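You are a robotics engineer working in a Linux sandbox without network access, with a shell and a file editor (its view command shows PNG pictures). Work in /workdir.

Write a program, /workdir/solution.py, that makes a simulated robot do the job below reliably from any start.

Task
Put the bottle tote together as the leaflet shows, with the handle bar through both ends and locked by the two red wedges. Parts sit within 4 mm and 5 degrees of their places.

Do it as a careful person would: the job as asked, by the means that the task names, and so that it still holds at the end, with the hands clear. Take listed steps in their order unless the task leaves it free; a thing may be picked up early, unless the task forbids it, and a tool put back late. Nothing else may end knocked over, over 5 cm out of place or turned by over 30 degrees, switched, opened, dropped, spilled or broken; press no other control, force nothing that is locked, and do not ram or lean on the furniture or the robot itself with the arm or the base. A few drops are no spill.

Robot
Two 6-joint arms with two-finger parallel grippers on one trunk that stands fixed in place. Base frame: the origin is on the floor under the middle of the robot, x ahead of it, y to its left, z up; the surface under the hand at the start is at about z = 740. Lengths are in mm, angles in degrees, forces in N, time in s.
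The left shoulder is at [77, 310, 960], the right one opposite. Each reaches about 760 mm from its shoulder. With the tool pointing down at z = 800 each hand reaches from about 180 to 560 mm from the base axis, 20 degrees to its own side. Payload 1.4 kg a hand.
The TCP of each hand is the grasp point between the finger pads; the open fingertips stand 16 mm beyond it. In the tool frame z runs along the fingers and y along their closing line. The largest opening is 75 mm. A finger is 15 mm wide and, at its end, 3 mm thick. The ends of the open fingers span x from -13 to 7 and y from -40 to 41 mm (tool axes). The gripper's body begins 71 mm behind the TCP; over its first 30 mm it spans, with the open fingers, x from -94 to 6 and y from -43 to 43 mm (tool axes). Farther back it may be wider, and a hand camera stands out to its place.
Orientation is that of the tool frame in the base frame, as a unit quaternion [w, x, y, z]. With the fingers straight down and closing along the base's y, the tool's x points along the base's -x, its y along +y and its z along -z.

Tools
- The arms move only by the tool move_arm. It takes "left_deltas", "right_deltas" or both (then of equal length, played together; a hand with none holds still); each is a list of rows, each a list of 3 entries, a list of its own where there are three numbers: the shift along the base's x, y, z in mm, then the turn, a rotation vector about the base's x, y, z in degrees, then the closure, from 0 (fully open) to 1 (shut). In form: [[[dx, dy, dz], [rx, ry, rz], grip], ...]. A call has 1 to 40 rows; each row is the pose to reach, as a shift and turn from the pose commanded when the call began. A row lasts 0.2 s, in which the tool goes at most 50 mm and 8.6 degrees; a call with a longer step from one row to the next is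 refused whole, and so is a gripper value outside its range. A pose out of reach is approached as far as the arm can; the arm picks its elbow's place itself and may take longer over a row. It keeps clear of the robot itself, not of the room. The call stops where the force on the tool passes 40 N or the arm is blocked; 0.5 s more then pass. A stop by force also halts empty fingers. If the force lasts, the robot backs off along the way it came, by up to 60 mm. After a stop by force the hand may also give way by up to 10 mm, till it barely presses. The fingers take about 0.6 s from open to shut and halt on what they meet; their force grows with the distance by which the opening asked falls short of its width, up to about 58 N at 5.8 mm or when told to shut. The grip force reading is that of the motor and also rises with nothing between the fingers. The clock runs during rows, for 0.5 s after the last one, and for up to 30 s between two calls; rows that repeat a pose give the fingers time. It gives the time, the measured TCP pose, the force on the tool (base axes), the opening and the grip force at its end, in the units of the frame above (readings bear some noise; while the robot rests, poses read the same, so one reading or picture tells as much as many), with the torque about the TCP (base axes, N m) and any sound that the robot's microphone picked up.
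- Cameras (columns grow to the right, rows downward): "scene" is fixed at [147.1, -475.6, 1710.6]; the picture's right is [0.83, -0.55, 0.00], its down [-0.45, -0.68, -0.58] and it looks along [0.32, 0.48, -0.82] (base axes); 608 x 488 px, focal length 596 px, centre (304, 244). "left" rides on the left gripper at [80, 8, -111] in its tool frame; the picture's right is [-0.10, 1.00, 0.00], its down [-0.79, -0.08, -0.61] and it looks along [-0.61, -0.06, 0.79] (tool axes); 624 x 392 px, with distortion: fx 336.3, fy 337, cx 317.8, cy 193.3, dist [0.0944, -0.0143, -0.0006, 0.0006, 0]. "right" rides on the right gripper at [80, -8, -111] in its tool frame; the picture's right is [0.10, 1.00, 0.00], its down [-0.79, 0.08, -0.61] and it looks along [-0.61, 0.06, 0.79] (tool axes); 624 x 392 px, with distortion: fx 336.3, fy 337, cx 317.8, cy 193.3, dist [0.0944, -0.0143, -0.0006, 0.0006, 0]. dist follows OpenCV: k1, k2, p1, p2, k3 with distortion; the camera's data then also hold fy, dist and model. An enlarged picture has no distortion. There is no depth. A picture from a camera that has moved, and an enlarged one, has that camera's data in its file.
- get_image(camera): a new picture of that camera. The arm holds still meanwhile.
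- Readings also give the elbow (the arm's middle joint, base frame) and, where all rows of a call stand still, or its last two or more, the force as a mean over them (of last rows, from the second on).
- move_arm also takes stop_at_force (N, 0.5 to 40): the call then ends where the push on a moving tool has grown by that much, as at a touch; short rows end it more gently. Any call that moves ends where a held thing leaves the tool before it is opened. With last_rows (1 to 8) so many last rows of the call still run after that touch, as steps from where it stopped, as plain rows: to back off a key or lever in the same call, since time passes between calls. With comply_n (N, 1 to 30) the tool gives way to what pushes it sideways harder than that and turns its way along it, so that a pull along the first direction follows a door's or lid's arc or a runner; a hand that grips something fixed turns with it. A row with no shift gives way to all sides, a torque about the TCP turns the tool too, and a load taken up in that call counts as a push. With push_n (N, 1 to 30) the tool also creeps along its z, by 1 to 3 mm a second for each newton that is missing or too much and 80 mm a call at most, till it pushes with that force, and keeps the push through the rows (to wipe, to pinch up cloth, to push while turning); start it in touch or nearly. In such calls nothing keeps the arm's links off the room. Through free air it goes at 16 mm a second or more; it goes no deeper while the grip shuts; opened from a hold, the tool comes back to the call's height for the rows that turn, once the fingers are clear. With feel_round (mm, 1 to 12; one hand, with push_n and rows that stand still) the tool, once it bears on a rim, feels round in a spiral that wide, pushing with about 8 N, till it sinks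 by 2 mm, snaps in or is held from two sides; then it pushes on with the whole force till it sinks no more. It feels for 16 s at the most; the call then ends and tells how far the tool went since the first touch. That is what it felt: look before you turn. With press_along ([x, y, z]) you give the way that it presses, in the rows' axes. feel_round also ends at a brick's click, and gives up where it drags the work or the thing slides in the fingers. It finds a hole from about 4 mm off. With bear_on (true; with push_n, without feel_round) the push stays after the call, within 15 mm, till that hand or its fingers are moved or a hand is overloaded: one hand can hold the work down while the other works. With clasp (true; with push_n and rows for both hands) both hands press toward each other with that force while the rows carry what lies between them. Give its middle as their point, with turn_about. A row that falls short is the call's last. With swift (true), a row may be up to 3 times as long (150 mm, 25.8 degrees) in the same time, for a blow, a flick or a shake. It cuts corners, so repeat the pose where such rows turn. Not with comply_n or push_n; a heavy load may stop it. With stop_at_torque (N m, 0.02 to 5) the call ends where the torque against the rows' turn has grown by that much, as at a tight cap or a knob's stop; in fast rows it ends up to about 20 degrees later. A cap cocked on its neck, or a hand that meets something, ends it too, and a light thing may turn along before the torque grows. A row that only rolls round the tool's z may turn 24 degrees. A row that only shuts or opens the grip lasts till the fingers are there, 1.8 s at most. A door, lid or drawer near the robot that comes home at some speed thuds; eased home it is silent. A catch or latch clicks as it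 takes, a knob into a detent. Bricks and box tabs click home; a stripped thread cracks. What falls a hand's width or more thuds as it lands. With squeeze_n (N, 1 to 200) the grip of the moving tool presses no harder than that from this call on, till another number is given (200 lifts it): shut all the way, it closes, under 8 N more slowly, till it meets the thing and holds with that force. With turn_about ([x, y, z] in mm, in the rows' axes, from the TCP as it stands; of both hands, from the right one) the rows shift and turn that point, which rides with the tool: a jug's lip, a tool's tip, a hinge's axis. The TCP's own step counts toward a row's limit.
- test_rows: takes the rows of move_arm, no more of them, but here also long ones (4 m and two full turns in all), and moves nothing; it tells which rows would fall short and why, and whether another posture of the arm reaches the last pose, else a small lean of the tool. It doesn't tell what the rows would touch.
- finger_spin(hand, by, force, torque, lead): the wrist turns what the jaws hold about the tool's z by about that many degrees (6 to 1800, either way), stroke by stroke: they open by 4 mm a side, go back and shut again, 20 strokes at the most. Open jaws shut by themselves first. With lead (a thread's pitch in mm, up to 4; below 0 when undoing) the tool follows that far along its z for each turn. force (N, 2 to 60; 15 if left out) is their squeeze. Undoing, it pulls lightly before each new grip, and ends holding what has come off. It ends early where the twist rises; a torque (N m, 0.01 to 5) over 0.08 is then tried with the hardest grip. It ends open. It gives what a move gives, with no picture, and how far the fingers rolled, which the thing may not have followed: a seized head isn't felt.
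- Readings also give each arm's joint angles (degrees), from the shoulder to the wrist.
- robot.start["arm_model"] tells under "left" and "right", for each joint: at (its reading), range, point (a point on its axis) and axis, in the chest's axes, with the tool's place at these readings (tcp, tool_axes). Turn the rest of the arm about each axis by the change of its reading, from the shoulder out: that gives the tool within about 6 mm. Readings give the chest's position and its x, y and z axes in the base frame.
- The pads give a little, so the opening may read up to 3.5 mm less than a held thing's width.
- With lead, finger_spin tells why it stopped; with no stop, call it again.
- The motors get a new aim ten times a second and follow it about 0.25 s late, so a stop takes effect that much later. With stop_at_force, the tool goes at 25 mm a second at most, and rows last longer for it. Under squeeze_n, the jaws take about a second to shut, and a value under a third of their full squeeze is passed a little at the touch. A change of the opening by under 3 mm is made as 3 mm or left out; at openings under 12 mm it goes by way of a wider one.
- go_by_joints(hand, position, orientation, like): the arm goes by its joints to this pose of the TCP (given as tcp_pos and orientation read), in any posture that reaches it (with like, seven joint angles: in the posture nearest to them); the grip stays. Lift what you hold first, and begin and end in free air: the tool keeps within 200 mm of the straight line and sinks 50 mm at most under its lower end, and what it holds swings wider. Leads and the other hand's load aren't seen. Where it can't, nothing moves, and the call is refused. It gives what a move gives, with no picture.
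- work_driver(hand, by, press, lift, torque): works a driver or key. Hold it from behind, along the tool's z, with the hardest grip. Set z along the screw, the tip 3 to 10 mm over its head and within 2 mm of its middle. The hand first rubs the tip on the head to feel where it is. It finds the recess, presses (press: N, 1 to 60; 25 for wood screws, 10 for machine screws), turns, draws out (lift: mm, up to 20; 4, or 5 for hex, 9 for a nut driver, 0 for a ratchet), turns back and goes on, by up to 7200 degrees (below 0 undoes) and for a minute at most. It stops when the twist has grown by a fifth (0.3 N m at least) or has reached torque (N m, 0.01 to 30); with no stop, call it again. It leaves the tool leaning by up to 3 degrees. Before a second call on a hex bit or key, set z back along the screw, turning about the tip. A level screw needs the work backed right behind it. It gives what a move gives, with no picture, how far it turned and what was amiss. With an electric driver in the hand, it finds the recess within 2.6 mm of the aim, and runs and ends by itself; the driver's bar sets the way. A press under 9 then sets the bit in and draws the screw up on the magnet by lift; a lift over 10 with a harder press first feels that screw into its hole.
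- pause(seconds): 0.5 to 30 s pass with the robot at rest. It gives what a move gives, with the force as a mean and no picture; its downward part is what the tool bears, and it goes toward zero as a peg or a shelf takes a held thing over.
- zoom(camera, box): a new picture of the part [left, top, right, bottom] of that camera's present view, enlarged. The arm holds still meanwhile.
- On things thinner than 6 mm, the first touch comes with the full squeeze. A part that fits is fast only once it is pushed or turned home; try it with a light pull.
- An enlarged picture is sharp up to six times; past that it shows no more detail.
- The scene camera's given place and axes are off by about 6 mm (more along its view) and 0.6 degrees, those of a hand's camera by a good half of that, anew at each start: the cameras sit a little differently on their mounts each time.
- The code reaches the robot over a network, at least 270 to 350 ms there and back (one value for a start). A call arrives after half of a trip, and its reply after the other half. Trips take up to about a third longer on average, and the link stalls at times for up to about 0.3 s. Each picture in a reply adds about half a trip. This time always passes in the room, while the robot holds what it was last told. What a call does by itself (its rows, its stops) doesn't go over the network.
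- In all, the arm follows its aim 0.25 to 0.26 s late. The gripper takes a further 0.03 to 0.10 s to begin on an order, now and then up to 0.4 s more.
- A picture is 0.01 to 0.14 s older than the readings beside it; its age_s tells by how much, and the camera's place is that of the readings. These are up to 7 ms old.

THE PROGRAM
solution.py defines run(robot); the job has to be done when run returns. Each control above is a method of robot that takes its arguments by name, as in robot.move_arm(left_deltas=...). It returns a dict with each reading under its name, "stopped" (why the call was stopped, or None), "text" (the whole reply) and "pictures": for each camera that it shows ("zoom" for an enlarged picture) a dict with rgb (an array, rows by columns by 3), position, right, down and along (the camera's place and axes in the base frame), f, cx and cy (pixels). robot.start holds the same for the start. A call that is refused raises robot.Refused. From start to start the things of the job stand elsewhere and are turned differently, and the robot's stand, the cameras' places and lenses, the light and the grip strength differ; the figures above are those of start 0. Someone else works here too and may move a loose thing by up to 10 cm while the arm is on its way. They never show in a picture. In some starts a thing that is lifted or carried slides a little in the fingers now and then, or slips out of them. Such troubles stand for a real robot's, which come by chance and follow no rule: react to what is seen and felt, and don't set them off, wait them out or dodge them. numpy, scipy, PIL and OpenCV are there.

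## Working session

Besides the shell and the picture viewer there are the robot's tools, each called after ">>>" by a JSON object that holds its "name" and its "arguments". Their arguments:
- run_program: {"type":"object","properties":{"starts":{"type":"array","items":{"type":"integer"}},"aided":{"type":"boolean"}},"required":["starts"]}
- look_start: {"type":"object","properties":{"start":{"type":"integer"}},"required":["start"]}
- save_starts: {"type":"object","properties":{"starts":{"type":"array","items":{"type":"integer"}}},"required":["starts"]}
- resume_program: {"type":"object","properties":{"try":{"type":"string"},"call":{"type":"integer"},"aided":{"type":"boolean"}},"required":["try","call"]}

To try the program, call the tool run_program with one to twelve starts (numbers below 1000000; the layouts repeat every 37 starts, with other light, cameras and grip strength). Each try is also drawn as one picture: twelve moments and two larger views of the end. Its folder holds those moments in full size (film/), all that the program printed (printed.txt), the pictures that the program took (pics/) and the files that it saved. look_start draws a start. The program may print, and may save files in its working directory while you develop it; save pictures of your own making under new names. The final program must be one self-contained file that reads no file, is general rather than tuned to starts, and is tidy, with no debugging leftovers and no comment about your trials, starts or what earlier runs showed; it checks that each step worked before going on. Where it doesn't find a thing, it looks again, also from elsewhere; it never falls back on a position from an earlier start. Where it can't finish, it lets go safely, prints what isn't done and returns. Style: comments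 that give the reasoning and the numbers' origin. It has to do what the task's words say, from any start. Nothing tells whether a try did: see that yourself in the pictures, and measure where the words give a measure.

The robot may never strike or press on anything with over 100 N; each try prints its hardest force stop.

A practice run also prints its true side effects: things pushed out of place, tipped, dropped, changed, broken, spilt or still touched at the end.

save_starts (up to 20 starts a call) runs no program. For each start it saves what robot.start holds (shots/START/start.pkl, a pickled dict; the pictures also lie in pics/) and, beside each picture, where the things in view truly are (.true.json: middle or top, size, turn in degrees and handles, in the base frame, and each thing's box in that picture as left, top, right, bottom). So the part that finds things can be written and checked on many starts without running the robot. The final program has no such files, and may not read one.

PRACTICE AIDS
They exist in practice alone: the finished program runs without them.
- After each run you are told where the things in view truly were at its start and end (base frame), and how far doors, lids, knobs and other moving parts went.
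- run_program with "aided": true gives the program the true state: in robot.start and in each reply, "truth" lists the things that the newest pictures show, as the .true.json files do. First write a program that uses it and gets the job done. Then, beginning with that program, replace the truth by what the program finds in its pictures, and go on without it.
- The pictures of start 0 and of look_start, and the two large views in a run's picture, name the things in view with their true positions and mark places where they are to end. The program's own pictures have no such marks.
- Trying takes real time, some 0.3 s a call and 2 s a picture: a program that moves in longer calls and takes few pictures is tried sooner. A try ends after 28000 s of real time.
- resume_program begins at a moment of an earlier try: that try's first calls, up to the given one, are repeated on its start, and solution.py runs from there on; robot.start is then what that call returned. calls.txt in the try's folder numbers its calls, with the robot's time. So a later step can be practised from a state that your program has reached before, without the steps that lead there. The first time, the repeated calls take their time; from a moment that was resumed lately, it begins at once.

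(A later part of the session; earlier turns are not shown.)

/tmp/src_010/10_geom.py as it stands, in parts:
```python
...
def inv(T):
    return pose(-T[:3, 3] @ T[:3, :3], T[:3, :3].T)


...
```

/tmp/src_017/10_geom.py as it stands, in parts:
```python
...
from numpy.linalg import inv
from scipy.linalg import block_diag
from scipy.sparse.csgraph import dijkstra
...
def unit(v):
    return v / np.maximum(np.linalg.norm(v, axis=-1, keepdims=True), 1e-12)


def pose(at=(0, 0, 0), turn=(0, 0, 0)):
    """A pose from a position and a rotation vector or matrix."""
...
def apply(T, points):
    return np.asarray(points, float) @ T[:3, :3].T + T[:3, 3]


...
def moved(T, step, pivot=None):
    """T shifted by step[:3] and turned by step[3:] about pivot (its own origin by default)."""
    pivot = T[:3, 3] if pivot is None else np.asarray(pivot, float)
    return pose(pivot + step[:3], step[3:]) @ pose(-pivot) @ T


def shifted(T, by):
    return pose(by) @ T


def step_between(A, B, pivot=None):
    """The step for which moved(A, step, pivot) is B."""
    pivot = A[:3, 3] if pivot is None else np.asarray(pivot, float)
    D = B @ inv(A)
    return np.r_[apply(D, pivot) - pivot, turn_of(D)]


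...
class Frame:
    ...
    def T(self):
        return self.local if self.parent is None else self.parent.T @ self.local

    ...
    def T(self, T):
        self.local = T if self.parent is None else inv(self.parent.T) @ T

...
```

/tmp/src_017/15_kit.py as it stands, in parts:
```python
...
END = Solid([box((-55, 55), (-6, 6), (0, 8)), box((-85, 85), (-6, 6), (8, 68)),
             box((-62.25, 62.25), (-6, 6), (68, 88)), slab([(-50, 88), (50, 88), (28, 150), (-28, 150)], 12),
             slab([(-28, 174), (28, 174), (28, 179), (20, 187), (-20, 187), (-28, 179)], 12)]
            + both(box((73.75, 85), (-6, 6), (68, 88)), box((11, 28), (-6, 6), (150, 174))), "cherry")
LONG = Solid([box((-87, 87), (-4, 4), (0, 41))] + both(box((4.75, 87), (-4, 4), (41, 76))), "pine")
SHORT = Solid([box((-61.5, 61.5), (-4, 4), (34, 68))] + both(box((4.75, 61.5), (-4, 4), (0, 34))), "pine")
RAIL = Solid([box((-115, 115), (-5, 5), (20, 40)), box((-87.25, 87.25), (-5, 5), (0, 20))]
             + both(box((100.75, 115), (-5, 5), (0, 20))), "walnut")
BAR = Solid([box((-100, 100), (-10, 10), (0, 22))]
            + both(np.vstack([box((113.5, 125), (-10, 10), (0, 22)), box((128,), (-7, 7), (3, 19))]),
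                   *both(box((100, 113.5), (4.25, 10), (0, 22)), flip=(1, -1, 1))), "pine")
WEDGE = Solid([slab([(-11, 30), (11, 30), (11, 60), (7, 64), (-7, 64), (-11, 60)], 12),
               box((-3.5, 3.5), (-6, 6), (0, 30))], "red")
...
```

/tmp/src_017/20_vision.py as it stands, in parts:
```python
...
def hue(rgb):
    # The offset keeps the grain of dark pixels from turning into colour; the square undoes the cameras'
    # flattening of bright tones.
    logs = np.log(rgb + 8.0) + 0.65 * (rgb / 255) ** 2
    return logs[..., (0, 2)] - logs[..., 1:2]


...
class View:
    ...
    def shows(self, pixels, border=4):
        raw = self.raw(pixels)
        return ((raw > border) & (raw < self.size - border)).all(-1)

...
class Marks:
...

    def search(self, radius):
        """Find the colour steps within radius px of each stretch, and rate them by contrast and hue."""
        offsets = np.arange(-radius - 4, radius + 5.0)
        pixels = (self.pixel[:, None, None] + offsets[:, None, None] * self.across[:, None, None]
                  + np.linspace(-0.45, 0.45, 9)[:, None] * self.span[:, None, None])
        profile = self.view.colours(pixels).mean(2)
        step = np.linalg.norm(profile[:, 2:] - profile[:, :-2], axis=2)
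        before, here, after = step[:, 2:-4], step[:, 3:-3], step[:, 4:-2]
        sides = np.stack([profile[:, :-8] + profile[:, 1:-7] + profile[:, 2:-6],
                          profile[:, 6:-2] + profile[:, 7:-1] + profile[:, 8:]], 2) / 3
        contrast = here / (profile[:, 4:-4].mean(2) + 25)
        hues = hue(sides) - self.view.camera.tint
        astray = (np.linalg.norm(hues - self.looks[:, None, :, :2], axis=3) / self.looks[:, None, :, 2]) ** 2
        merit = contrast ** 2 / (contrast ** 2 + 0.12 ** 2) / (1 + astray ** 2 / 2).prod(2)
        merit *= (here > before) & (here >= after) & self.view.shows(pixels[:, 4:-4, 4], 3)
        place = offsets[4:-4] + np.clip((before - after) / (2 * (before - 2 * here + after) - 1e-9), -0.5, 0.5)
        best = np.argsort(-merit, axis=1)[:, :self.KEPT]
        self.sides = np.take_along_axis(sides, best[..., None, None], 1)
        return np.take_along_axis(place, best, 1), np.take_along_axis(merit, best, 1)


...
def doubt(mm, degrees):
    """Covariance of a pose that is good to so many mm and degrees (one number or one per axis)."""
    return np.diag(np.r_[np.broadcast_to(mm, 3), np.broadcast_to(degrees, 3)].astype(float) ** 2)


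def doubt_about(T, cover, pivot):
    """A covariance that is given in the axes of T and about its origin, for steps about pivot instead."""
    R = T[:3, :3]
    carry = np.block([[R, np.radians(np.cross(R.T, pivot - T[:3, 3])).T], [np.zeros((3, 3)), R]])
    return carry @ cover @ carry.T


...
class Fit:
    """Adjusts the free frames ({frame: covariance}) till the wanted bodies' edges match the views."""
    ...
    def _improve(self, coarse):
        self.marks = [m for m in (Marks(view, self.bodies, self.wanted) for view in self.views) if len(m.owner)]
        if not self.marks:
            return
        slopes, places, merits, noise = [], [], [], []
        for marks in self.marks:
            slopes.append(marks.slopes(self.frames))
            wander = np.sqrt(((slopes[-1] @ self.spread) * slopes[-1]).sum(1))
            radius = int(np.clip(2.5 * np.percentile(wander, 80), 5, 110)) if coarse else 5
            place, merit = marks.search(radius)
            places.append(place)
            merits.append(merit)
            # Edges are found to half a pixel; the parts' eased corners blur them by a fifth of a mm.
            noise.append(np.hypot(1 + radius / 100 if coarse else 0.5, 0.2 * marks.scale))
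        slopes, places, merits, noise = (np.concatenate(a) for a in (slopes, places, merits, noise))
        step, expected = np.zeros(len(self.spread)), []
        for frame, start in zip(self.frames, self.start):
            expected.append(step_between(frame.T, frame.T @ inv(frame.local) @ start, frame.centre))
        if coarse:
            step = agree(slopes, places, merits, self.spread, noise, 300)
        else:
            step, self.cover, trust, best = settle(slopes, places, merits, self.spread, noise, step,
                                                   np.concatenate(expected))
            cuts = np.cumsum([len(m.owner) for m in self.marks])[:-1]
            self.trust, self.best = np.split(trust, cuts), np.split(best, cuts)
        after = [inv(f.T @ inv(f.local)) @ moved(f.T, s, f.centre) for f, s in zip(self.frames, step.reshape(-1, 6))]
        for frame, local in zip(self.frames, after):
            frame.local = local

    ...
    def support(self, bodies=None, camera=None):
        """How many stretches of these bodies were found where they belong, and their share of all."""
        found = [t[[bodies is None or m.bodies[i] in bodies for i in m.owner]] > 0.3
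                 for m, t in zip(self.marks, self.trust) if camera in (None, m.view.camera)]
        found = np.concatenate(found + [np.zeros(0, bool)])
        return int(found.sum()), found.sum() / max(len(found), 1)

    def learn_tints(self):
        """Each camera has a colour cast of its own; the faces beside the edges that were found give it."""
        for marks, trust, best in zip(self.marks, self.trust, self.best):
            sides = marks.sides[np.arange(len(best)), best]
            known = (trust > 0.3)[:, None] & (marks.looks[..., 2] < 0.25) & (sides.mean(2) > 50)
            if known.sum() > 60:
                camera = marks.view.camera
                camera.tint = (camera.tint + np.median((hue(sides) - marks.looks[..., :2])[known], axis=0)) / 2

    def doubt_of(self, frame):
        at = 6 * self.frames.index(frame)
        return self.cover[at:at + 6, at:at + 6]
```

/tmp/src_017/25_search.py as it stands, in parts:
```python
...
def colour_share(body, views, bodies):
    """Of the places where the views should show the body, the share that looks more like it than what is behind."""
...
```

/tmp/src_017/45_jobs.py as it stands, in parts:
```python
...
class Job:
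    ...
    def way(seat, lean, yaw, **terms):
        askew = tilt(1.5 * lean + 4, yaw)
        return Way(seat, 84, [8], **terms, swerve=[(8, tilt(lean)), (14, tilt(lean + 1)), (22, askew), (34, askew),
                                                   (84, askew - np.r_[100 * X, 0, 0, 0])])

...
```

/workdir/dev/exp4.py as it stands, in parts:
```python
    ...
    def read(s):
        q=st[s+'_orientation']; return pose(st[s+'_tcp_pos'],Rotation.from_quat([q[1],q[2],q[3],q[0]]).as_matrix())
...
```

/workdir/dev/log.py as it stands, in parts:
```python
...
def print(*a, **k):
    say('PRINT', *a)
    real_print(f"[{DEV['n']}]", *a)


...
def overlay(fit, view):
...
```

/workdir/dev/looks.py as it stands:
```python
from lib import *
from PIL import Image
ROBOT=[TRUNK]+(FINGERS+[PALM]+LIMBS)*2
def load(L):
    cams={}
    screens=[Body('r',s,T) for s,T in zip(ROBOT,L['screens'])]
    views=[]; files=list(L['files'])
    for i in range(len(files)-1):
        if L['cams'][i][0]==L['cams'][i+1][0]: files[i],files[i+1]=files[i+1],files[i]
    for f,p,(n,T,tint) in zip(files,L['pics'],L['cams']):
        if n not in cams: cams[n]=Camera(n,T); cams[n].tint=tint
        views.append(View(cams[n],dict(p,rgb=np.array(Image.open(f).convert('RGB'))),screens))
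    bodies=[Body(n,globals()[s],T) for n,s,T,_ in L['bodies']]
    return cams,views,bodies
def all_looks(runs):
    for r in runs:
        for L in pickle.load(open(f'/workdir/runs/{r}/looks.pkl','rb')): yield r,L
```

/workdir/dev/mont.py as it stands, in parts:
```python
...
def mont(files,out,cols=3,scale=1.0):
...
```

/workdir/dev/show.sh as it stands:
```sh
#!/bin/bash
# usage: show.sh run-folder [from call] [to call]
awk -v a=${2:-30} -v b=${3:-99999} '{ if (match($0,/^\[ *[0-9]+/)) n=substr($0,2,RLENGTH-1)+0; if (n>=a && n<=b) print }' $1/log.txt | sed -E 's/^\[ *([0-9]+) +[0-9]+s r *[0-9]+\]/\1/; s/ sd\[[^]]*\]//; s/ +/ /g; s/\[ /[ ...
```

```bash
cd /workdir && python3 - <<'E'
import re
p='src/20_vision.py'; s=open(p).read()
s=s.replace('''    def search(self, radius):
        """Find the colour steps within radius px of each stretch, and rate them by contrast and hue."""
        offsets = np.arange(-radius - 4, radius + 5.0)''','''    def search(self, radii):
        """Find the colour steps within so many px of each stretch, and rate them by contrast and hue."""
        offsets = np.arange(-radii.max() - 4, radii.max() + 5.0)''')
s=s.replace('''        merit *= (here > before) & (here >= after) & self.view.shows(pixels[:, 4:-4, 4], 3)
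''','''        merit *= (here > before) & (here >= after) & self.view.shows(pixels[:, 4:-4, 4], 3)
        merit *= np.abs(offsets[4:-4]) <= radii[:, None]
''')
s=s.replace('''            radius = int(np.clip(2.5 * np.percentile(wander, 80), 5, 110)) if coarse else 5
            place, merit = marks.search(radius)''','''            radii = np.clip(3 * wander * coarse + 3, 5, 110).round()
            place, merit = marks.search(radii)''')
s=s.replace("noise.append(np.hypot(1 + radius / 100 if coarse else 0.5, 0.2 * marks.scale))","noise.append(np.hypot(1 + np.median(radii) / 100 if coarse else 0.5, 0.2 * marks.scale))")
s=s.replace('''    def learn_tints(self):''','''    def weakest(self, body):
        """The step of 1 mm for which the least share of the body's telling stretches was found, and that share.

        A rail that is misplaced along its length still matches with all its long edges; this shows it up."""
        arms = apply(body.T, body.solid.skin) - body.centre
        motions = np.concatenate([np.c_[np.tile(axis, (len(arms), 1)), np.radians(np.cross(arms, axis))] for axis in np.eye(3)])
        metric = motions.T @ motions / len(arms)
        sought, found = metric.copy(), metric.copy()  # what no stretch tells of gets the benefit of the doubt
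        for marks, trust in zip(self.marks, self.trust):
            own = np.array([marks.bodies[i] is body for i in marks.owner])
            slopes = (marks.slopes([body]) / marks.scale[:, None] * np.where(marks.alike, 0.5, 1)[:, None])[own]
            sought += slopes.T @ slopes
            found += slopes.T * (trust[own] > 0.3) @ slopes
        shares, steps = eigh(found, sought)
        return steps[:, 0] / np.sqrt(steps[:, 0] @ metric @ steps[:, 0]), shares[0]

    def learn_tints(self):''')
open(p,'w').write(s)
p='src/10_geom.py'; s=open(p).read()
s=s.replace("from scipy.linalg import block_diag","from scipy.linalg import block_diag, eigh")
open(p,'w').write(s)
E
cat > dev/t30.py <<'E'
"""True poses for the benchmark: refit each look with everything free; keep those that agree with the truth."""
from looks import *
NAMES={END:"tote end",LONG:"long divider",SHORT:"short divider",RAIL:"side rail",BAR:"handle bar",WEDGE:"tusk wedge"}
def true_centre(L,b):
    things=L['truth']['things'] if isinstance(L['truth'],dict) else L['truth']
    o=inv(L['trunk'])[:3,3]; o=np.r_[min((475,525),key=lambda v:abs(v-o[0])),np.round(o[1]/50)*50,755]
    c=[np.array(t['centre'])-o for t in things if t['name']==NAMES[b.solid]]
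    return min(c,key=lambda c:np.linalg.norm(c-b.centre)) if c else None
def frees(L,cams,bodies,part):
    free={c:(doubt(2,.5) if n!='scene' else doubt(.3,.02)) for n,c in cams.items()}
    free[part]=doubt(2,2)
    for b in bodies:
        if b.name in L['seated'] and b is not part: free[b]=doubt(.5,.5)
    return free
if __name__=='__main__':
  for run_ in sys.argv[1:]:
    out=[]; lastk=-99
    for _,L in all_looks([run_]):
        if not L['sought'] or L['k']>560 or L['k']<lastk+9: continue
        lastk=L['k']
        cams,views,bodies=load(L); part=next(b for b in bodies if b.name==L['sought'][0]); c=true_centre(L,part)
        if c is None: continue
        off=np.linalg.norm(part.centre-c)
        if off>3: part.T=shifted(part.T,c-part.centre)
        steady=[b for b in bodies if b is not part]
        for cam in cams.values():
            if cam.name!='scene': Fit([v for v in views if v.camera is cam],bodies,{cam:doubt(2,.4)},steady)
        Fit(views,bodies,{part:doubt(2,2)},[part])
        f=Fit(views,bodies,frees(L,cams,bodies,part),search=False)
        err=np.linalg.norm(part.centre-c)
        L['cams']=[(n,cams[n].T,t) for n,_,t in L['cams']]; L['bodies']=[(n,s,b.T,p) for (n,s,_,p),b in zip(L['bodies'],bodies)]
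        L['stats']=dict(err=err,off=off,count=f.support([part])[0],share=f.support([part])[1],weak=f.weakest(part)[1],colour=colour_share(part,views,bodies))
        out.append(L)
    pickle.dump(out,open(f'runs/{run_}/bench.pkl','wb'))
E
export OMP_NUM_THREADS=1 OPENBLAS_NUM_THREADS=1; (python3 dev/t30.py 017_start{1,4,13,15,18,3} > /tmp/a.txt 2>&1 &) ; timeout 540 python3 dev/t30.py 017_start{17,10,6,9,7,11}; sleep 15; cat /tmp/a.txt; python3 - <<'E'
import pickle,glob,numpy as np
np.set_printoptions(precision=2,suppress=True,linewidth=170)
A=[(f[5:16],L['k'],L['sought'][0],L['stats']) for f in sorted(glob.glob('runs/017*/bench.pkl')) for L in pickle.load(open(f,'rb'))]
G=[a for a in A if a[3]['err']<2.5]; print(len(A),len(G))
for key in('count','share','weak','colour','err'): print(key,np.percentile([a[3][key] for a in G],(0,1,3,10,50,90)))
for a in A:
    if a[3]['err']>=2.5 or a[3]['weak']<.45 or a[3]['share']<.7: print(a[:3],{k:round(float(v),2) for k,v in a[3].items()})
E
```

```text
425 409
count [  4.    25.08  35.24  51.   107.   174.  ]
share [0.11 0.77 0.83 0.87 0.95 0.98]
weak [0.04 0.22 0.4  0.51 0.79 0.94]
colour [0.43 0.51 0.58 0.75 0.98 1.  ]
err [0.11 0.16 0.26 0.37 0.72 1.36]
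('017_start1/', 306, 'rail 2') {'err': 1.6, 'off': 2.2, 'count': 46.0, 'share': 0.85, 'weak': 0.32, 'colour': 0.97}
('017_start1/', 317, 'rail 2') {'err': 2.26, 'off': 2.87, 'count': 55.0, 'share': 0.85, 'weak': 0.36, 'colour': 1.0}
('017_start1/', 332, 'rail 2') {'err': 1.46, 'off': 2.87, 'count': 88.0, 'share': 0.77, 'weak': 0.17, 'colour': 0.95}
('017_start1/', 343, 'rail 2') {'err': 2.59, 'off': 2.81, 'count': 75.0, 'share': 0.89, 'weak': 0.39, 'colour': 0.69}
('017_start1/', 355, 'rail 2') {'err': 2.2, 'off': 2.44, 'count': 75.0, 'share': 0.85, 'weak': 0.32, 'colour': 0.57}
('017_start1/', 364, 'rail 2') {'err': 3.31, 'off': 2.78, 'count': 78.0, 'share': 0.89, 'weak': 0.33, 'colour': 0.59}
('017_start1/', 381, 'rail 2') {'err': 2.67, 'off': 2.28, 'count': 75.0, 'share': 0.88, 'weak': 0.33, 'colour': 0.63}
('017_start1/', 393, 'rail 2') {'err': 2.81, 'off': 2.4, 'count': 77.0, 'share': 0.86, 'weak': 0.59, 'colour': 0.58}
('017_start1/', 407, 'rail 2') {'err': 2.94, 'off': 2.17, 'count': 72.0, 'share': 0.88, 'weak': 0.26, 'colour': 0.59}
('017_start1/', 516, 'rail 2') {'err': 1.74, 'off': 0.96, 'count': 74.0, 'share': 0.88, 'weak': 0.43, 'colour': 0.51}
('017_start1/', 551, 'rail 2') {'err': 0.78, 'off': 0.66, 'count': 73.0, 'share': 0.84, 'weak': 0.21, 'colour': 0.6}
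('017_start10', 348, 'bar') {'err': 1.02, 'off': 0.78, 'count': 119.0, 'share': 0.84, 'weak': 0.3, 'colour': 0.99}
('017_start11', 216, 'rail 2') {'err': 0.83, 'off': 1.42, 'count': 85.0, 'share': 0.96, 'weak': 0.4, 'colour': 0.67}
('017_start11', 327, 'bar') {'err': 2.79, 'off': 1.96, 'count': 85.0, 'share': 0.96, 'weak': 0.75, 'colour': 0.99}
('017_start11', 336, 'bar') {'err': 1.96, 'off': 2.21, 'count': 81.0, 'share': 0.87, 'weak': 0.41, 'colour': 0.99}
('017_start13', 335, 'near end') {'err': 1.33, 'off': 57.51, 'count': 19.0, 'share': 0.11, 'weak': 0.04, 'colour': 0.84}
('017_start15', 247, 'rail 2') {'err': 0.17, 'off': 16.46, 'count': 4.0, 'share': 0.11, 'weak': 0.12, 'colour': 0.95}
('017_start17', 192, 'rail 1') {'err': 0.91, 'off': 5.37, 'count': 84.0, 'share': 0.93, 'weak': 0.41, 'colour': 0.79}
('017_start17', 418, 'rail 1') {'err': 2.53, 'off': 6.51, 'count': 75.0, 'share': 0.91, 'weak': 0.42, 'colour': 0.79}
('017_start17', 493, 'rail 1') {'err': 2.65, 'off': 2.59, 'count': 135.0, 'share': 0.91, 'weak': 0.57, 'colour': 0.94}
('017_start17', 504, 'rail 1') {'err': 2.61, 'off': 2.58, 'count': 141.0, 'share': 0.95, 'weak': 0.77, 'colour': 0.94}
('017_start17', 536, 'rail 1') {'err': 3.25, 'off': 3.27, 'count': 140.0, 'share': 0.97, 'weak': 0.84, 'colour': 0.95}
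('017_start17', 547, 'rail 1') {'err': 2.51, 'off': 2.45, 'count': 139.0, 'share': 0.99, 'weak': 0.87, 'colour': 0.94}
('017_start17', 558, 'rail 1') {'err': 3.47, 'off': 3.47, 'count': 141.0, 'share': 0.97, 'weak': 0.87, 'colour': 0.94}
('017_start3/', 135, 'long divider') {'err': 0.94, 'off': 0.5, 'count': 39.0, 'share': 0.85, 'weak': 0.19, 'colour': 0.95}
('017_start3/', 288, 'rail 1') {'err': 0.63, 'off': 0.82, 'count': 107.0, 'share': 0.94, 'weak': 0.38, 'colour': 0.43}
('017_start3/', 342, 'bar') {'err': 0.57, 'off': 1.28, 'count': 53.0, 'share': 0.84, 'weak': 0.29, 'colour': 1.0}
('017_start4/', 334, 'rail 2') {'err': 2.73, 'off': 3.15, 'count': 81.0, 'share': 0.95, 'weak': 0.48, 'colour': 0.69}
('017_start4/', 345, 'rail 1') {'err': 3.44, 'off': 2.24, 'count': 60.0, 'share': 0.9, 'weak': 0.8, 'colour': 1.0}
('017_start6/', 155, 'short divider') {'err': 1.05, 'off': 0.31, 'count': 35.0, 'share': 0.97, 'weak': 0.44, 'colour': 0.95}
('017_start6/', 309, 'bar') {'err': 0.68, 'off': 0.54, 'count': 162.0, 'share': 0.9, 'weak': 0.43, 'colour': 1.0}
('017_start6/', 361, 'bar') {'err': 0.61, 'off': 0.61, 'count': 138.0, 'share': 0.92, 'weak': 0.44, 'colour': 0.98}
('017_start6/', 391, 'wedge 1') {'err': 3.46, 'off': 2.19, 'count': 94.0, 'share': 0.89, 'weak': 0.69, 'colour': 0.99}
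('017_start7/', 408, 'wedge 1') {'err': 3.37, 'off': 2.96, 'count': 20.0, 'share': 0.54, 'weak': 0.34, 'colour': 0.93}
('017_start9/', 45, 'far end') {'err': 0.6, 'off': 29.58, 'count': 216.0, 'share': 0.9, 'weak': 0.44, 'colour': 0.98}
('017_start9/', 129, 'long divider') {'err': 0.42, 'off': 0.51, 'count': 121.0, 'share': 0.88, 'weak': 0.3, 'colour': 0.96}
```

```bash
cd /workdir && cat > dev/t31.py <<'E'
from t30 import *
exec('def overlay'+open('dev/log.py').read().split('def overlay')[1].split('def save_fit')[0])
ims=[]
for arg in sys.argv[1:]:
    r,k=arg.split(':'); L=next(L for L in pickle.load(open(f'runs/017_start{r}/bench.pkl','rb')) if L['k']==int(k))
    cams,views,bodies=load(L); part=next(b for b in bodies if b.name==L['sought'][0])
    f=Fit(views,bodies,frees(L,cams,bodies,part),search=False); d,w=f.weakest(part)
    print(arg,f.support([part]),w,'dir (part axes)',d[:3]@part.T[:3,:3],d[3:]@part.T[:3,:3],part.centre-true_centre(L,part))
    row=[cv2.resize(overlay(f,v),(624,392)) for v in views][-3:]; ims+=row+[np.zeros_like(row[0])]*(3-len(row))
mont(ims,'/tmp/m.jpg',3,1)
E
python3 dev/t31.py 1:332 3:135 9:129 3:342
```

```text
1:332 (89, np.float64(0.7606837606837606)) 0.1709498065236614 dir (part axes) [ 0.8  -0.31  0.22] [ 0.16 -0.2  -0.27] [ 1.17 -0.21 -0.73]
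3:135 (39, np.float64(0.8297872340425532)) 0.1876181329753212 dir (part axes) [ 0.12 -0.75 -0.02] [ 1.23  0.06 -0.09] [-0.18  0.38  0.68]
9:129 (122, np.float64(0.8776978417266187)) 0.3063928332261583 dir (part axes) [ 0.12 -0.46  0.44] [-0.12 -0.49 -0.56] [-0.29 -0.02  0.41]
3:342 (53, np.float64(0.8548387096774194)) 0.30079815216773964 dir (part axes) [-0.06  0.28 -0.46] [-0.15  0.5   0.04] [ 0.53 -0.37 -0.19]
```

View /tmp/m.jpg

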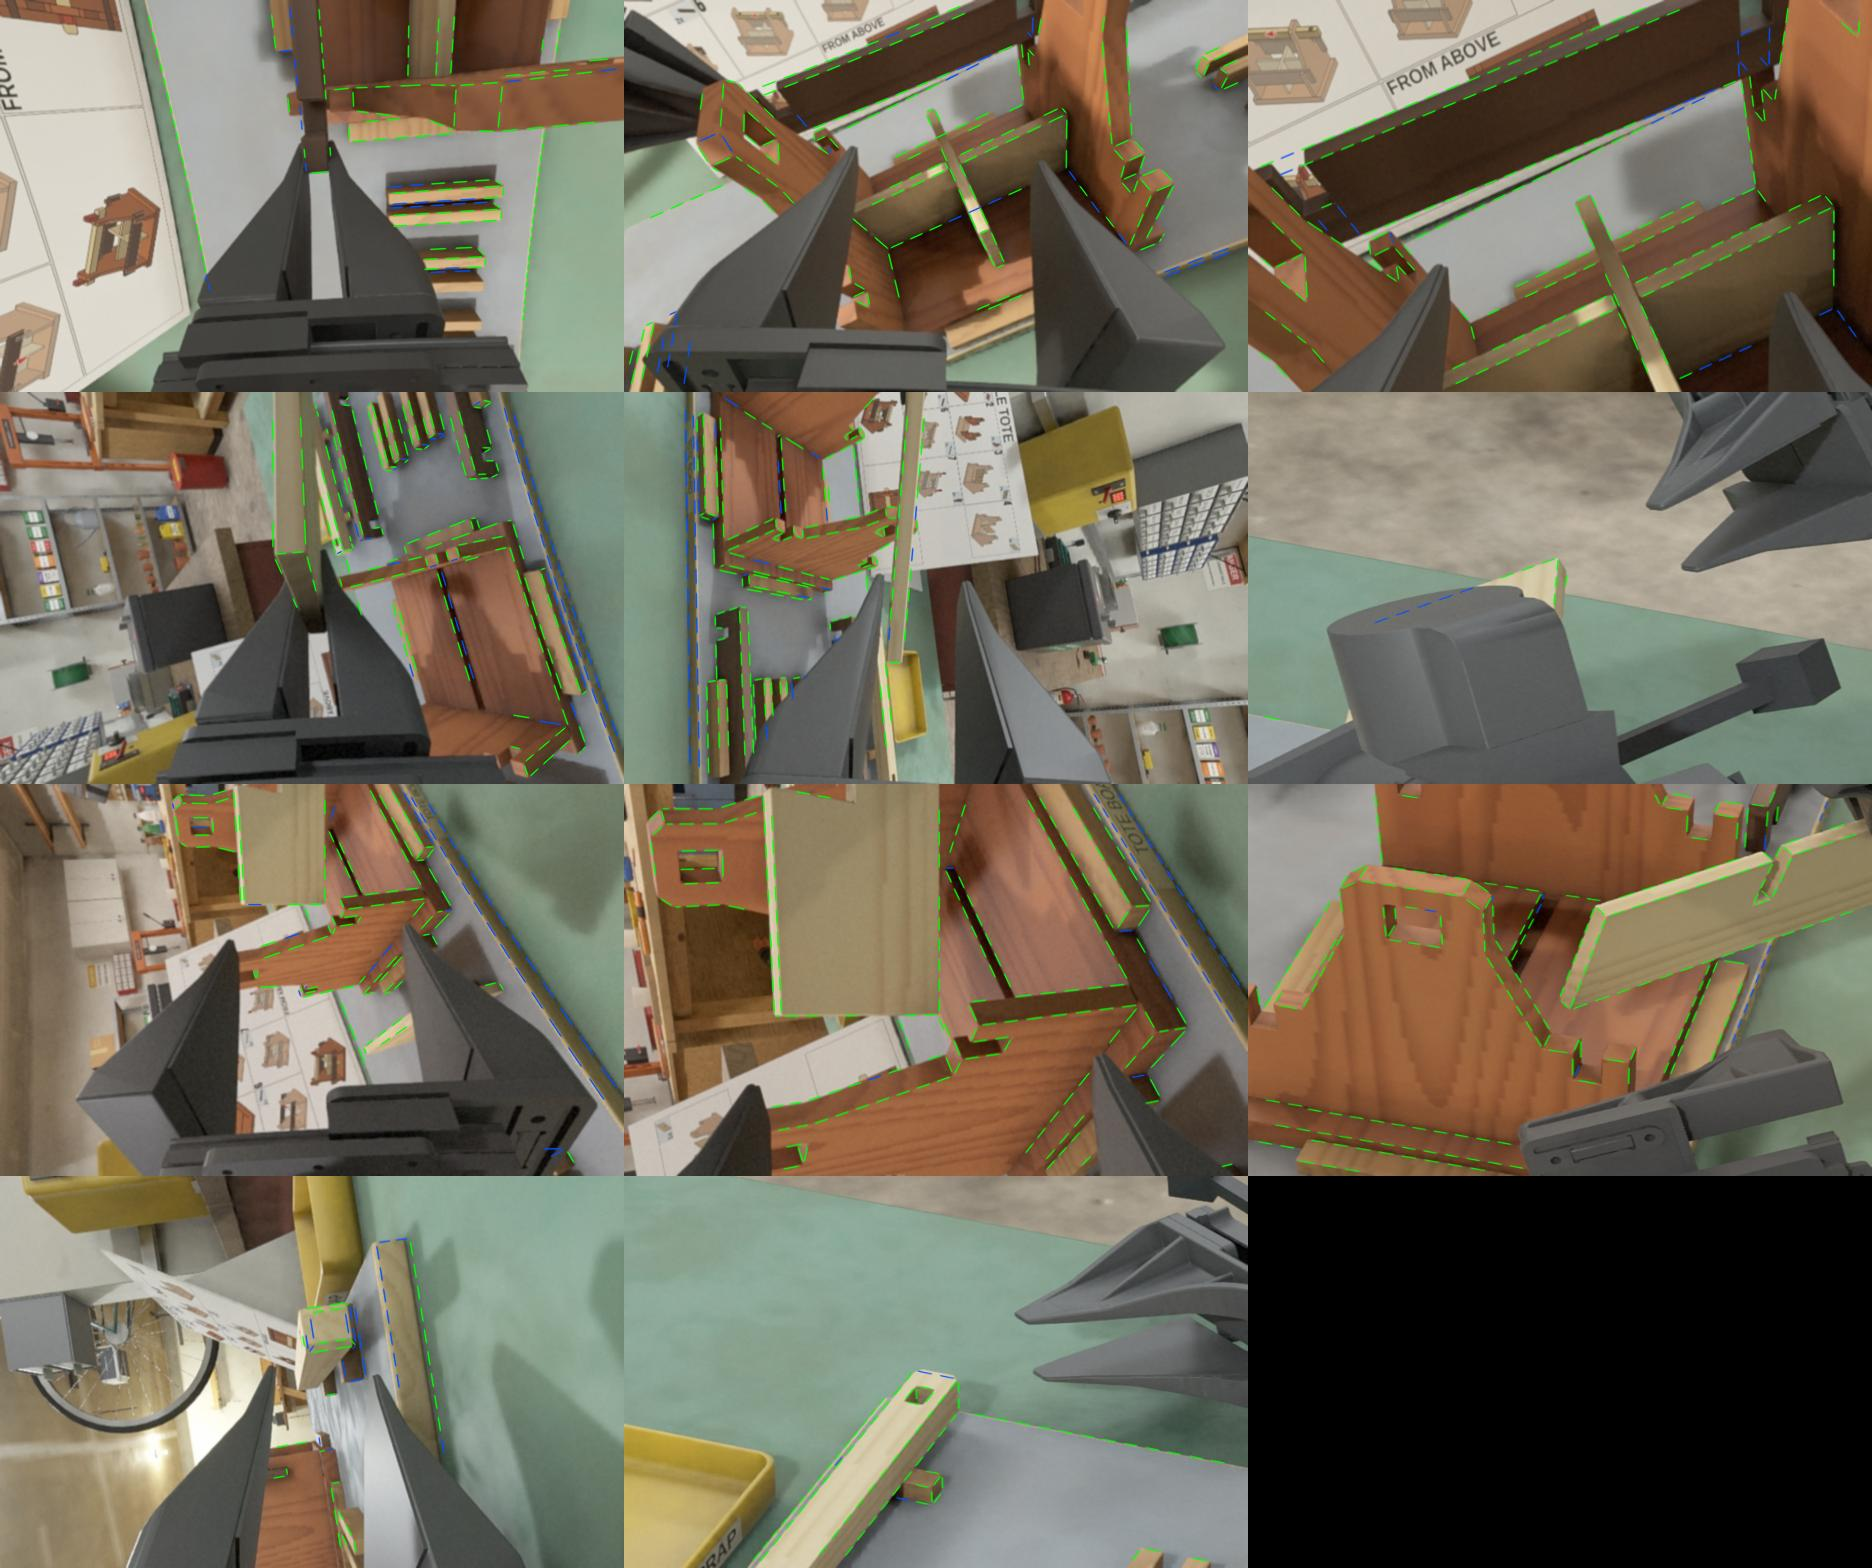

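```bash
cd /workdir && python3 - <<'E'
p='src/20_vision.py'; s=open(p).read()
s=s.rstrip()+'''


def seek(part, spread, views, bodies, loose=None):
    """Fit a part, while the loose frames ({frame: covariance}) give way.  As long as its edges don't bear the
    result out, search on: more widely, along the direction that is least borne out, and with the part turned over."""
    loose = loose or {}
    starts, believed = {frame: frame.local for frame in [*loose, part]}, part.T

    def attempt(T, spread):
        for frame, local in starts.items():
            frame.local = local
        part.T = T
        fit = Fit(views, bodies, {**loose, part: spread}, None if loose else [part])
        # An edge that is missed tells as much against a pose as one that is found tells for it.
        fit.score = 2 * fit.support([part])[0] - fit.sought([part]) - np.linalg.norm(step_between(believed, part.T)) ** 0.5
        fit.poses, fit.pose = {frame: frame.local for frame in starts}, part.T
        fit.weak_way, weakest = fit.weakest(part)
        fit.doubtful = weakest < 0.55 or fit.support([part])[1] < 0.8
        return fit

    best = attempt(believed, spread)
    for stage in ("wider", "along", "over", "along"):
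        if not best.doubtful:
            break
        T, middle = best.pose, apply(best.pose, part.pivot)
        trials = {"wider": [(believed, factor * spread) for factor in (6, 6, 20, 20)],
                  "along": [(moved(T, side * mm * best.weak_way, middle), doubt(2.5, 1.5))
                            for mm in (6, 13, 21, 30, 40) for side in (1, -1)],
                  "over": [(moved(T, np.r_[0, 0, 0, 180 * T[:3, 0]], middle), doubt(2.5, 1.5))]}
        for trial in trials[stage]:
            fit = attempt(*trial)
            if fit.score > best.score + 2:
                best = fit
                if not best.doubtful:
                    break
    for frame, local in best.poses.items():
        frame.local = local
    return best
'''
open(p,'w').write(s)
E
cat > dev/t32.py <<'E'
from t30 import *
rng=np.random.default_rng(int(sys.argv[1])); half=int(sys.argv[2]); res=[]
A=[(f[5:16],L) for f in sorted(glob.glob('runs/017*/bench.pkl')) for L in pickle.load(open(f,'rb')) if L['stats']['err']<2 and L['stats']['share']>.8]
t0=time.time()
for r,L in A[half::2]:
    if time.time()-t0>520: break
    cams,views,bodies=load(L); part=next(b for b in bodies if b.name==L['sought'][0]); T=part.T; R=T[:3,:3]
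    kind=rng.choice(['none','along','slide','pivot'])
    step={'none':np.zeros(6),'along':np.r_[R[:,0]*rng.uniform(5,38)*rng.choice([-1,1]),0,0,0],'slide':np.r_[R@(unit(rng.normal(size=3)*(1,0,1))*rng.uniform(6,14)),0,0,0],
          'pivot':np.r_[R[:,2]*rng.normal()*5,R[:,1]*rng.uniform(4,12)*rng.choice([-1,1])]}[kind]+rng.normal(size=6)*(1,1,1,.7,.7,.7)
    if part.solid is WEDGE and kind=='along': step[:3]*=.3
    part.T=moved(T,step,part.centre); t=time.time()
    f=seek(part,doubt_about(pose(turn=R),doubt((3.5,1.5,3.5),(1.5,3.5,1.5)),np.zeros(3)),views,bodies)
    err=np.abs(apply(part.T,part.solid.corners)-apply(T,part.solid.corners)).max(); c,s=f.support([part]); w=f.weakest(part)[1]
    res.append((kind,err,time.time()-t))
    if err>3: print(r,L['k'],part.name,kind,step.round(),'err %.1f'%err,step_between(T,part.T,part.centre).round(),c,'s%.2f w%.2f c%.2f'%(s,w,colour_share(part,views,bodies)),'sd %.1f'%np.sqrt(np.diag(f.doubt_of(part)))[:3].max(),'true',L['stats']['count'],'w%.2f'%L['stats']['weak'],flush=True)
for k in ('none','along','slide','pivot'):
    e=np.array([x[1:] for x in res if x[0]==k]); print(k,len(e),(e[:,0]>3).sum(),'t %.2f'%e[:,1].mean())
E
export OMP_NUM_THREADS=1 OPENBLAS_NUM_THREADS=1; (python3 dev/t32.py 0 0 > /tmp/a.txt 2>&1 &) ; timeout 560 python3 dev/t32.py 1 1; sleep 10; cat /tmp/a.txt
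```

```text
017_start1/ 42 far end along [37. -0.  0. -1. -0. -0.] err 23.1 [23.  0.  0. -0. -0.  1.] 97 s0.37 w0.16 c0.89 sd 0.2 true 224 w0.76
017_start1/ 416 rail 2 along [ 0. 23. -2.  1. -0. -0.] err 40.7 [  -0.    1.    0.   -1. -180.    3.] 83 s0.98 w0.86 c0.70 sd 0.4 true 78 w0.72
017_start1/ 445 rail 2 along [ -1. -15.   1.  -1.   0.  -1.] err 13.9 [ -1. -13.   1.  -1.  -0.  -1.] 76 s0.92 w0.60 c0.57 sd 0.7 true 78 w0.74
017_start1/ 485 rail 2 pivot [ 0. -1.  3. 12.  0. -0.] err 7.7 [ 1.  7. -1.  1.  0.  1.] 73 s0.90 w0.33 c0.59 sd 2.5 true 77 w0.75
017_start1/ 551 rail 2 none [ 1.  0.  1. -1.  1.  1.] err 40.5 [  1.  -0.  -0.   2. 180.  -2.] 88 s0.98 w0.89 c0.71 sd 0.4 true 73 w0.21
017_start10 187 short divider along [38. -0. -1. -0. -0. -0.] err 40.9 [40. -0.  2. -1. -1.  0.] 42 s0.51 w0.11 c0.88 sd 0.4 true 115 w0.65
017_start11 216 rail 2 along [ 0. 12. -1.  1.  1.  1.] err 10.8 [-0. 11. -0.  0. -0.  0.] 81 s0.96 w0.50 c0.71 sd 0.7 true 85 w0.40
017_start11 336 bar pivot [-0. -0. 15.  3. -0.  1.] err 5.4 [-1.  0.  2.  1.  0.  1.] 83 s0.89 w0.54 c0.98 sd 0.7 true 81 w0.41
017_start13 299 rail 1 along [ 0. -8.  2. -0.  3. -0.] err 6.1 [-0. -6. -0.  0.  0.  0.] 32 s0.84 w0.58 c0.80 sd 0.7 true 31 w0.67
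017_start17 229 rail 1 along [  2. -15.  -0.  -1.  -1.   0.] err 13.4 [  0. -13.  -0.  -0.  -0.  -0.] 77 s0.90 w0.25 c0.79 sd 0.5 true 82 w0.49
017_start18 311 rail 1 along [-0. 28. -0. -1.  1.  1.] err 27.6 [-0. 28. -0. -0. -1. -0.] 55 s0.83 w0.77 c0.76 sd 0.7 true 48 w0.96
017_start4/ 269 rail 2 along [-0. 33.  1. -1. -1.  0.] err 4.3 [-1.  4.  1.  1.  1.  0.] 92 s0.90 w0.49 c0.84 sd 0.6 true 89 w0.92
017_start4/ 357 rail 1 slide [-1.  8. 10. -0.  0. -1.] err 3.5 [-2.  1.  1. -0. -1. -1.] 124 s0.84 w0.65 c0.89 sd 0.2 true 124 w0.85
017_start6/ 142 long divider slide [ 2. 12. -3. -1. -0. -0.] err 4.0 [ 2.  0. -0.  1. -2.  0.] 52 s0.88 w0.65 c0.94 sd 0.3 true 56 w0.76
017_start6/ 280 rail 2 along [ 0. 21.  1. -1.  0. -0.] err 27.9 [ 0. 28. -0. -0. -0. -0.] 49 s0.80 w0.57 c0.82 sd 0.4 true 64 w0.83
none 56 1 t 0.46
along 43 10 t 0.71
slide 54 2 t 0.28
pivot 40 2 t 0.42
017_start1/ 306 rail 2 along [ 1. 29.  1.  0.  0.  0.] err 41.5 [   2.    2.   -1.   -1. -174.    1.] 77 s0.89 w0.44 c0.84 sd 1.0 true 46 w0.32
017_start1/ 476 rail 2 along [-0. 18.  2.  1.  1.  0.] err 4.9 [-2. -1.  1. -1. -1. -1.] 80 s0.90 w0.77 c0.59 sd 0.5 true 78 w0.55
017_start1/ 516 rail 2 along [ -1. -26.  -0.  -0.   0.  -0.] err 27.9 [ -1. -28.   0.  -0.  -0.  -0.] 71 s0.89 w0.48 c0.46 sd 0.9 true 74 w0.43
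017_start1/ 542 rail 2 slide [  1.   2. -10.  -0.   0.  -0.] err 42.3 [  1.  -1.  -1.  -0. 180.  -0.] 83 s0.99 w0.92 c0.67 sd 0.4 true 76 w0.75
017_start11 274 bar pivot [-2. -2. -0. -6. -1. -0.] err 16.5 [-2.  4.  6. -5. -2. -2.] 60 s0.86 w0.65 c1.00 sd 3.3 true 73 w0.49
017_start13 288 rail 1 along [ 1. 31.  0.  0.  1. -1.] err 27.4 [-0. 27.  0. -1. -0. -0.] 68 s0.77 w0.35 c0.78 sd 0.6 true 63 w0.84
017_start17 86 near end along [35. -1. -0.  1.  1.  0.] err 37.4 [34. -2. -2.  1.  2.  1.] 15 s0.19 w0.07 c0.81 sd 0.8 true 92 w0.91
017_start18 96 far end along [40. -1.  1.  0.  0.  1.] err 43.0 [41.  4. 11.  1.  1.  4.] 54 s0.35 w0.07 c0.79 sd 0.4 true 176 w0.73
017_start18 238 rail 1 along [ 1. 27.  0. -0. -0.  0.] err 26.9 [-0. 27. -0.  0.  0.  0.] 57 s0.90 w0.64 c0.84 sd 3.5 true 45 w0.57
017_start18 320 rail 1 along [ 0. 32.  1. -1.  1.  0.] err 33.1 [-0. 33. -1.  0. -1.  0.] 54 s0.83 w0.71 c0.72 sd 1.0 true 48 w0.96
017_start3/ 135 long divider along [  5. -23. -10.  -0.   1.   1.] err 29.7 [ 12.   3. -17.   3.   5.  10.] 30 s0.68 w0.25 c0.55 sd 1.7 true 39 w0.19
017_start3/ 342 bar pivot [ 0. -1. -2. -7. -0. -0.] err 3.8 [ 1. -0. -2. -1. -0. -0.] 52 s0.85 w0.28 c1.00 sd 1.9 true 53 w0.29
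017_start6/ 291 rail 2 along [-2. 28.  1. -0.  1. -0.] err 27.8 [-0. 28. -0. -0. -0. -0.] 92 s0.81 w0.36 c0.91 sd 0.4 true 114 w0.84
017_start7/ 282 bar along [-0. 35. -0.  0.  2.  1.] err 3.5 [-1.  0.  2.  1. -0.  0.] 95 s0.92 w0.81 c1.00 sd 1.6 true 93 w0.79
none 53 0 t 0.27
along 42 11 t 0.71
slide 50 1 t 0.23
pivot 49 2 t 0.35
```

```bash
cd /workdir && python3 - <<'E'
p='src/20_vision.py'; s=open(p).read()
a=s.index('    best = attempt(believed, spread)'); b=s.index('    for frame, local in best.poses.items():')
s=s[:a]+'''    best = attempt(believed, spread)
    for stage in ("wider", "lengthwise", "weak way", "over"):
        if best.doubtful or thorough and stage == "lengthwise":
            T, middle, near = best.pose, apply(best.pose, part.pivot), doubt(2.5, 1.5)
            # A rail's end and notch look alike when it is off by 14 or 28 mm.
            shifts = np.outer((7, 14, 21, 28, 38), (1, -1)).ravel()
            trials = {"wider": [(believed, factor * spread) for factor in (6, 6, 20, 20)],
                      "lengthwise": [(shifted(T, mm * T[:3, 0]), near) for mm in shifts],
                      "weak way": [(moved(T, mm * best.weak_way, middle), near) for mm in shifts[:6]],
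                      "over": [(moved(T, np.r_[0, 0, 0, 180 * T[:3, 0]], middle), near)]}
            rival = max((attempt(*trial) for trial in trials[stage]), key=lambda fit: fit.score)
            best = rival if rival.score > best.score + 2 else best
'''+s[b:]
s=s.replace("def seek(part, spread, views, bodies, loose=None):","def seek(part, spread, views, bodies, loose=None, thorough=False):")
s=s.replace("weakest < 0.55 or","weakest < 0.6 or")
open(p,'w').write(s)
E
export OMP_NUM_THREADS=1 OPENBLAS_NUM_THREADS=1; (python3 dev/t32.py 0 0 > /tmp/a.txt 2>&1 &) ; timeout 560 python3 dev/t32.py 1 1; sleep 10; cat /tmp/a.txt
```

```text
017_start1/ 445 rail 2 along [ -1. -15.   1.  -1.   0.  -1.] err 13.9 [ -1. -13.   1.  -1.  -0.  -1.] 76 s0.92 w0.60 c0.57 sd 0.7 true 78 w0.74
017_start1/ 485 rail 2 pivot [ 0. -1.  3. 12.  0. -0.] err 42.0 [  1.  -0.  -1.  -1. 180.  -1.] 80 s0.95 w0.63 c0.64 sd 0.3 true 77 w0.75
017_start1/ 533 rail 2 none [-1.  3.  1. -1. -1.  0.] err 27.8 [ -0. -28.   0.  -0.  -0.  -0.] 76 s0.89 w0.56 c0.55 sd 0.9 true 74 w0.50
017_start1/ 551 rail 2 none [ 1.  0.  1. -1.  1.  1.] err 11.8 [ -2. -11.   1.  -1.  -0.  -1.] 77 s0.93 w0.51 c0.58 sd 0.8 true 73 w0.21
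017_start10 360 bar along [ 1. 19. -1. -0.  1. -1.] err 6.6 [ 0. -7. -0.  0. -0. -0.] 98 s0.95 w0.51 c0.99 sd 0.4 true 94 w0.53
017_start11 216 rail 2 along [ 0. 12. -1.  1.  1.  1.] err 3.3 [ 0.  3. -0.  0. -0.  0.] 85 s0.99 w0.67 c0.70 sd 0.8 true 85 w0.40
017_start11 336 bar pivot [-0. -0. 15.  3. -0.  1.] err 5.3 [-1.  0.  2.  1.  0.  1.] 83 s0.89 w0.54 c0.98 sd 0.7 true 81 w0.41
017_start13 299 rail 1 along [ 0. -8.  2. -0.  3. -0.] err 15.2 [ 0. 15. -0.  0. -0.  0.] 57 s0.78 w0.36 c0.80 sd 0.5 true 31 w0.67
017_start18 293 rail 1 slide [  3.   4. -14.   0.  -0.   1.] err 27.9 [ 0. 28. -1.  1.  0.  1.] 62 s0.94 w0.80 c0.72 sd 0.7 true 48 w0.96
017_start18 311 rail 1 along [-0. 28. -0. -1.  1.  1.] err 27.6 [-0. 28. -0. -0. -1. -0.] 55 s0.83 w0.77 c0.76 sd 0.7 true 48 w0.96
017_start18 329 rail 1 pivot [-2. -0.  8. 12. -1.  1.] err 24.8 [-0. 25. -1. -0. -0. -0.] 61 s0.92 w0.52 c0.75 sd 2.5 true 47 w0.89
017_start18 368 rail 1 pivot [-1. -0.  5.  7.  2.  2.] err 27.6 [ 0. 28. -0.  0.  0.  0.] 64 s0.96 w0.80 c0.74 sd 0.7 true 50 w0.95
017_start3/ 396 bar none [-0. -1. -1.  1. -0.  1.] err 3.3 [ 0.  3. -0.  0.  0. -0.] 140 s0.86 w0.47 c0.98 sd 0.4 true 132 w0.56
017_start4/ 357 rail 1 slide [-1.  8. 10. -0.  0. -1.] err 3.6 [-2.  1.  1. -0. -1. -1.] 124 s0.84 w0.52 c0.89 sd 0.2 true 124 w0.85
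none 56 3 t 0.45
along 43 5 t 0.76
slide 54 2 t 0.31
pivot 40 4 t 0.66
017_start1/ 306 rail 2 along [ 1. 29.  1.  0.  0.  0.] err 40.2 [   1.    0.    0.   -1. -178.    0.] 74 s0.99 w0.58 c0.93 sd 0.9 true 46 w0.32
017_start1/ 476 rail 2 along [-0. 18.  2.  1.  1.  0.] err 27.6 [ 0. 27. -0. -1. -0. -1.] 74 s0.87 w0.41 c0.58 sd 0.6 true 78 w0.55
017_start1/ 516 rail 2 along [ -1. -26.  -0.  -0.   0.  -0.] err 27.9 [ -1. -28.   0.  -0.  -0.  -0.] 71 s0.89 w0.48 c0.46 sd 0.9 true 74 w0.43
017_start1/ 542 rail 2 slide [  1.   2. -10.  -0.   0.  -0.] err 42.3 [  1.  -1.  -1.  -0. 180.  -0.] 82 s0.98 w0.81 c0.66 sd 0.4 true 76 w0.75
017_start11 229 rail 2 none [ 1. -0.  1. -0.  1. -1.] err 6.9 [-0. -7.  0. -0. -0. -0.] 83 s0.93 w0.33 c0.70 sd 2.1 true 80 w0.58
017_start11 274 bar pivot [-2. -2. -0. -6. -1. -0.] err 14.7 [-5.  4. 13. -1. -2. -0.] 70 s0.85 w0.75 c1.00 sd 3.5 true 73 w0.49
017_start11 350 wedge 2 pivot [-0. -1.  9. -1. 11. -0.] err 5.5 [-1. -5.  5.  0. -0.  1.] 30 s0.97 w0.93 c0.94 sd 0.5 true 22 w0.94
017_start13 423 rail 2 along [  0. -33.  -0.   1.   0.  -1.] err 3.2 [ 0. -3.  0. -0.  0. -0.] 109 s0.92 w0.52 c0.72 sd 0.8 true 108 w0.78
017_start18 238 rail 1 along [ 1. 27.  0. -0. -0.  0.] err 27.1 [ 0. 27. -0.  1.  0.  1.] 55 s0.89 w0.62 c0.83 sd 3.5 true 45 w0.57
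017_start18 266 rail 1 pivot [ 0. -0. -6. -8.  0. -1.] err 27.7 [ 0. 28. -1.  0. -0.  0.] 60 s0.91 w0.71 c0.77 sd 0.7 true 48 w0.96
017_start18 320 rail 1 along [ 0. 32.  1. -1.  1.  0.] err 33.1 [-0. 33. -1.  0. -1.  0.] 54 s0.83 w0.71 c0.72 sd 1.0 true 48 w0.96
017_start18 338 rail 1 pivot [0. 2. 0. 5. 0. 2.] err 27.7 [-0. 28. -1.  0.  0.  0.] 62 s0.95 w0.80 c0.71 sd 0.7 true 48 w0.89
017_start3/ 342 bar pivot [ 0. -1. -2. -7. -0. -0.] err 3.7 [ 1. -0. -2. -1. -0. -0.] 52 s0.87 w0.29 c1.00 sd 1.9 true 53 w0.29
017_start7/ 282 bar along [-0. 35. -0.  0.  2.  1.] err 3.7 [-1.  0.  2.  1. -0.  0.] 94 s0.91 w0.81 c1.00 sd 1.6 true 93 w0.79
none 53 1 t 0.31
along 42 7 t 0.77
slide 50 1 t 0.32
pivot 49 5 t 0.49
```

```bash
cd /workdir && cat > dev/jumps.py <<'E'
"""Things that moved while no hand was near them."""
import pickle,sys,numpy as np
for run in sys.argv[1:]:
    L=pickle.load(open(run+'/log.pkl','rb')); last=None; tcp={}
    for k,(n,kw,r) in enumerate(L):
        old=dict(tcp)
        for s in('left','right'):
            if s+'_tcp_pos' in r: tcp[s]=(np.array(r[s+'_tcp_pos']),r[s+'_opening'])
        t=r.get('truth'); t=t['things'] if isinstance(t,dict) else t
        if not t: continue
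        if last and len(last)==len(t):
            for a,b in zip(last,t):
                if a['name']==b['name'] and 'centre' in a and np.linalg.norm(np.subtract(a['centre'],b['centre']))>6:
                    if not any(o<45 and np.linalg.norm(p-c)<170 for hands,c in((old,a['centre']),(tcp,b['centre'])) for p,o in hands.values()):
                        print(run,k,n,a['name'],a['centre'],a['yaw'],a['tilt'],'->',b['centre'],b['yaw'],b['tilt'])
        last=t
E
python3 dev/jumps.py runs/017_start* runs/016_start* runs/011_start* | head -40; dev/show.sh runs/017_start13 20 28 | grep rail; python3 - <<'E'
import pickle
t=pickle.load(open('/workdir/runs/017_start13/log.pkl','rb'))[0][2]['truth']
print([(x['name'],x.get('centre')) for x in (t['things'] if isinstance(t,dict) else t)])
E
```

```text
runs/017_start13 356 move_arm tote end [481.0, -79.0, 801.0] -1.0 80 -> [481.0, -78.0, 901.0] -1.0 79
runs/017_start13 362 move_arm tote end [475.0, 4.0, 888.0] -180.0 1 -> [475.0, 6.0, 871.0] 180.0 0
runs/017_start13 365 move_arm tote end [475.0, 6.0, 871.0] 180.0 0 -> [476.0, 6.0, 863.0] 180.0 0
28 rail 1 [-79.7 -280.1 20.3] yaw -90.2 up [-0.1 -0.1] ERR [0.3 34.9 0.3] yaw -0.2 truetilt 0
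28 rail 2 [-24.9 -280.1 20. ] yaw -90.0 up [-0.3 -0. ] ERR [0.1 -0.1 0. ] yaw 0.0 truetilt 0
[('tote end', [460.0, 420.0, 849.0]), ('tote end', [460.0, 355.0, 849.0]), ('long divider', [505.0, -180.0, 793.0]), ('short divider', [450.0, 290.0, 789.0]), ('side rail', [395.0, -215.0, 775.0]), ('side rail', [450.0, -180.0, 775.0]), ('handle bar', [640.0, -180.0, 778.0]), ('tusk wedge', [405.0, 485.0, 790.0]), ('tusk wedge', [475.0, 485.0, 790.0]), ('tote floor', [475.0, 100.0, 764.0]), ('tote board', [520.0, 100.0, 764.0])]
```

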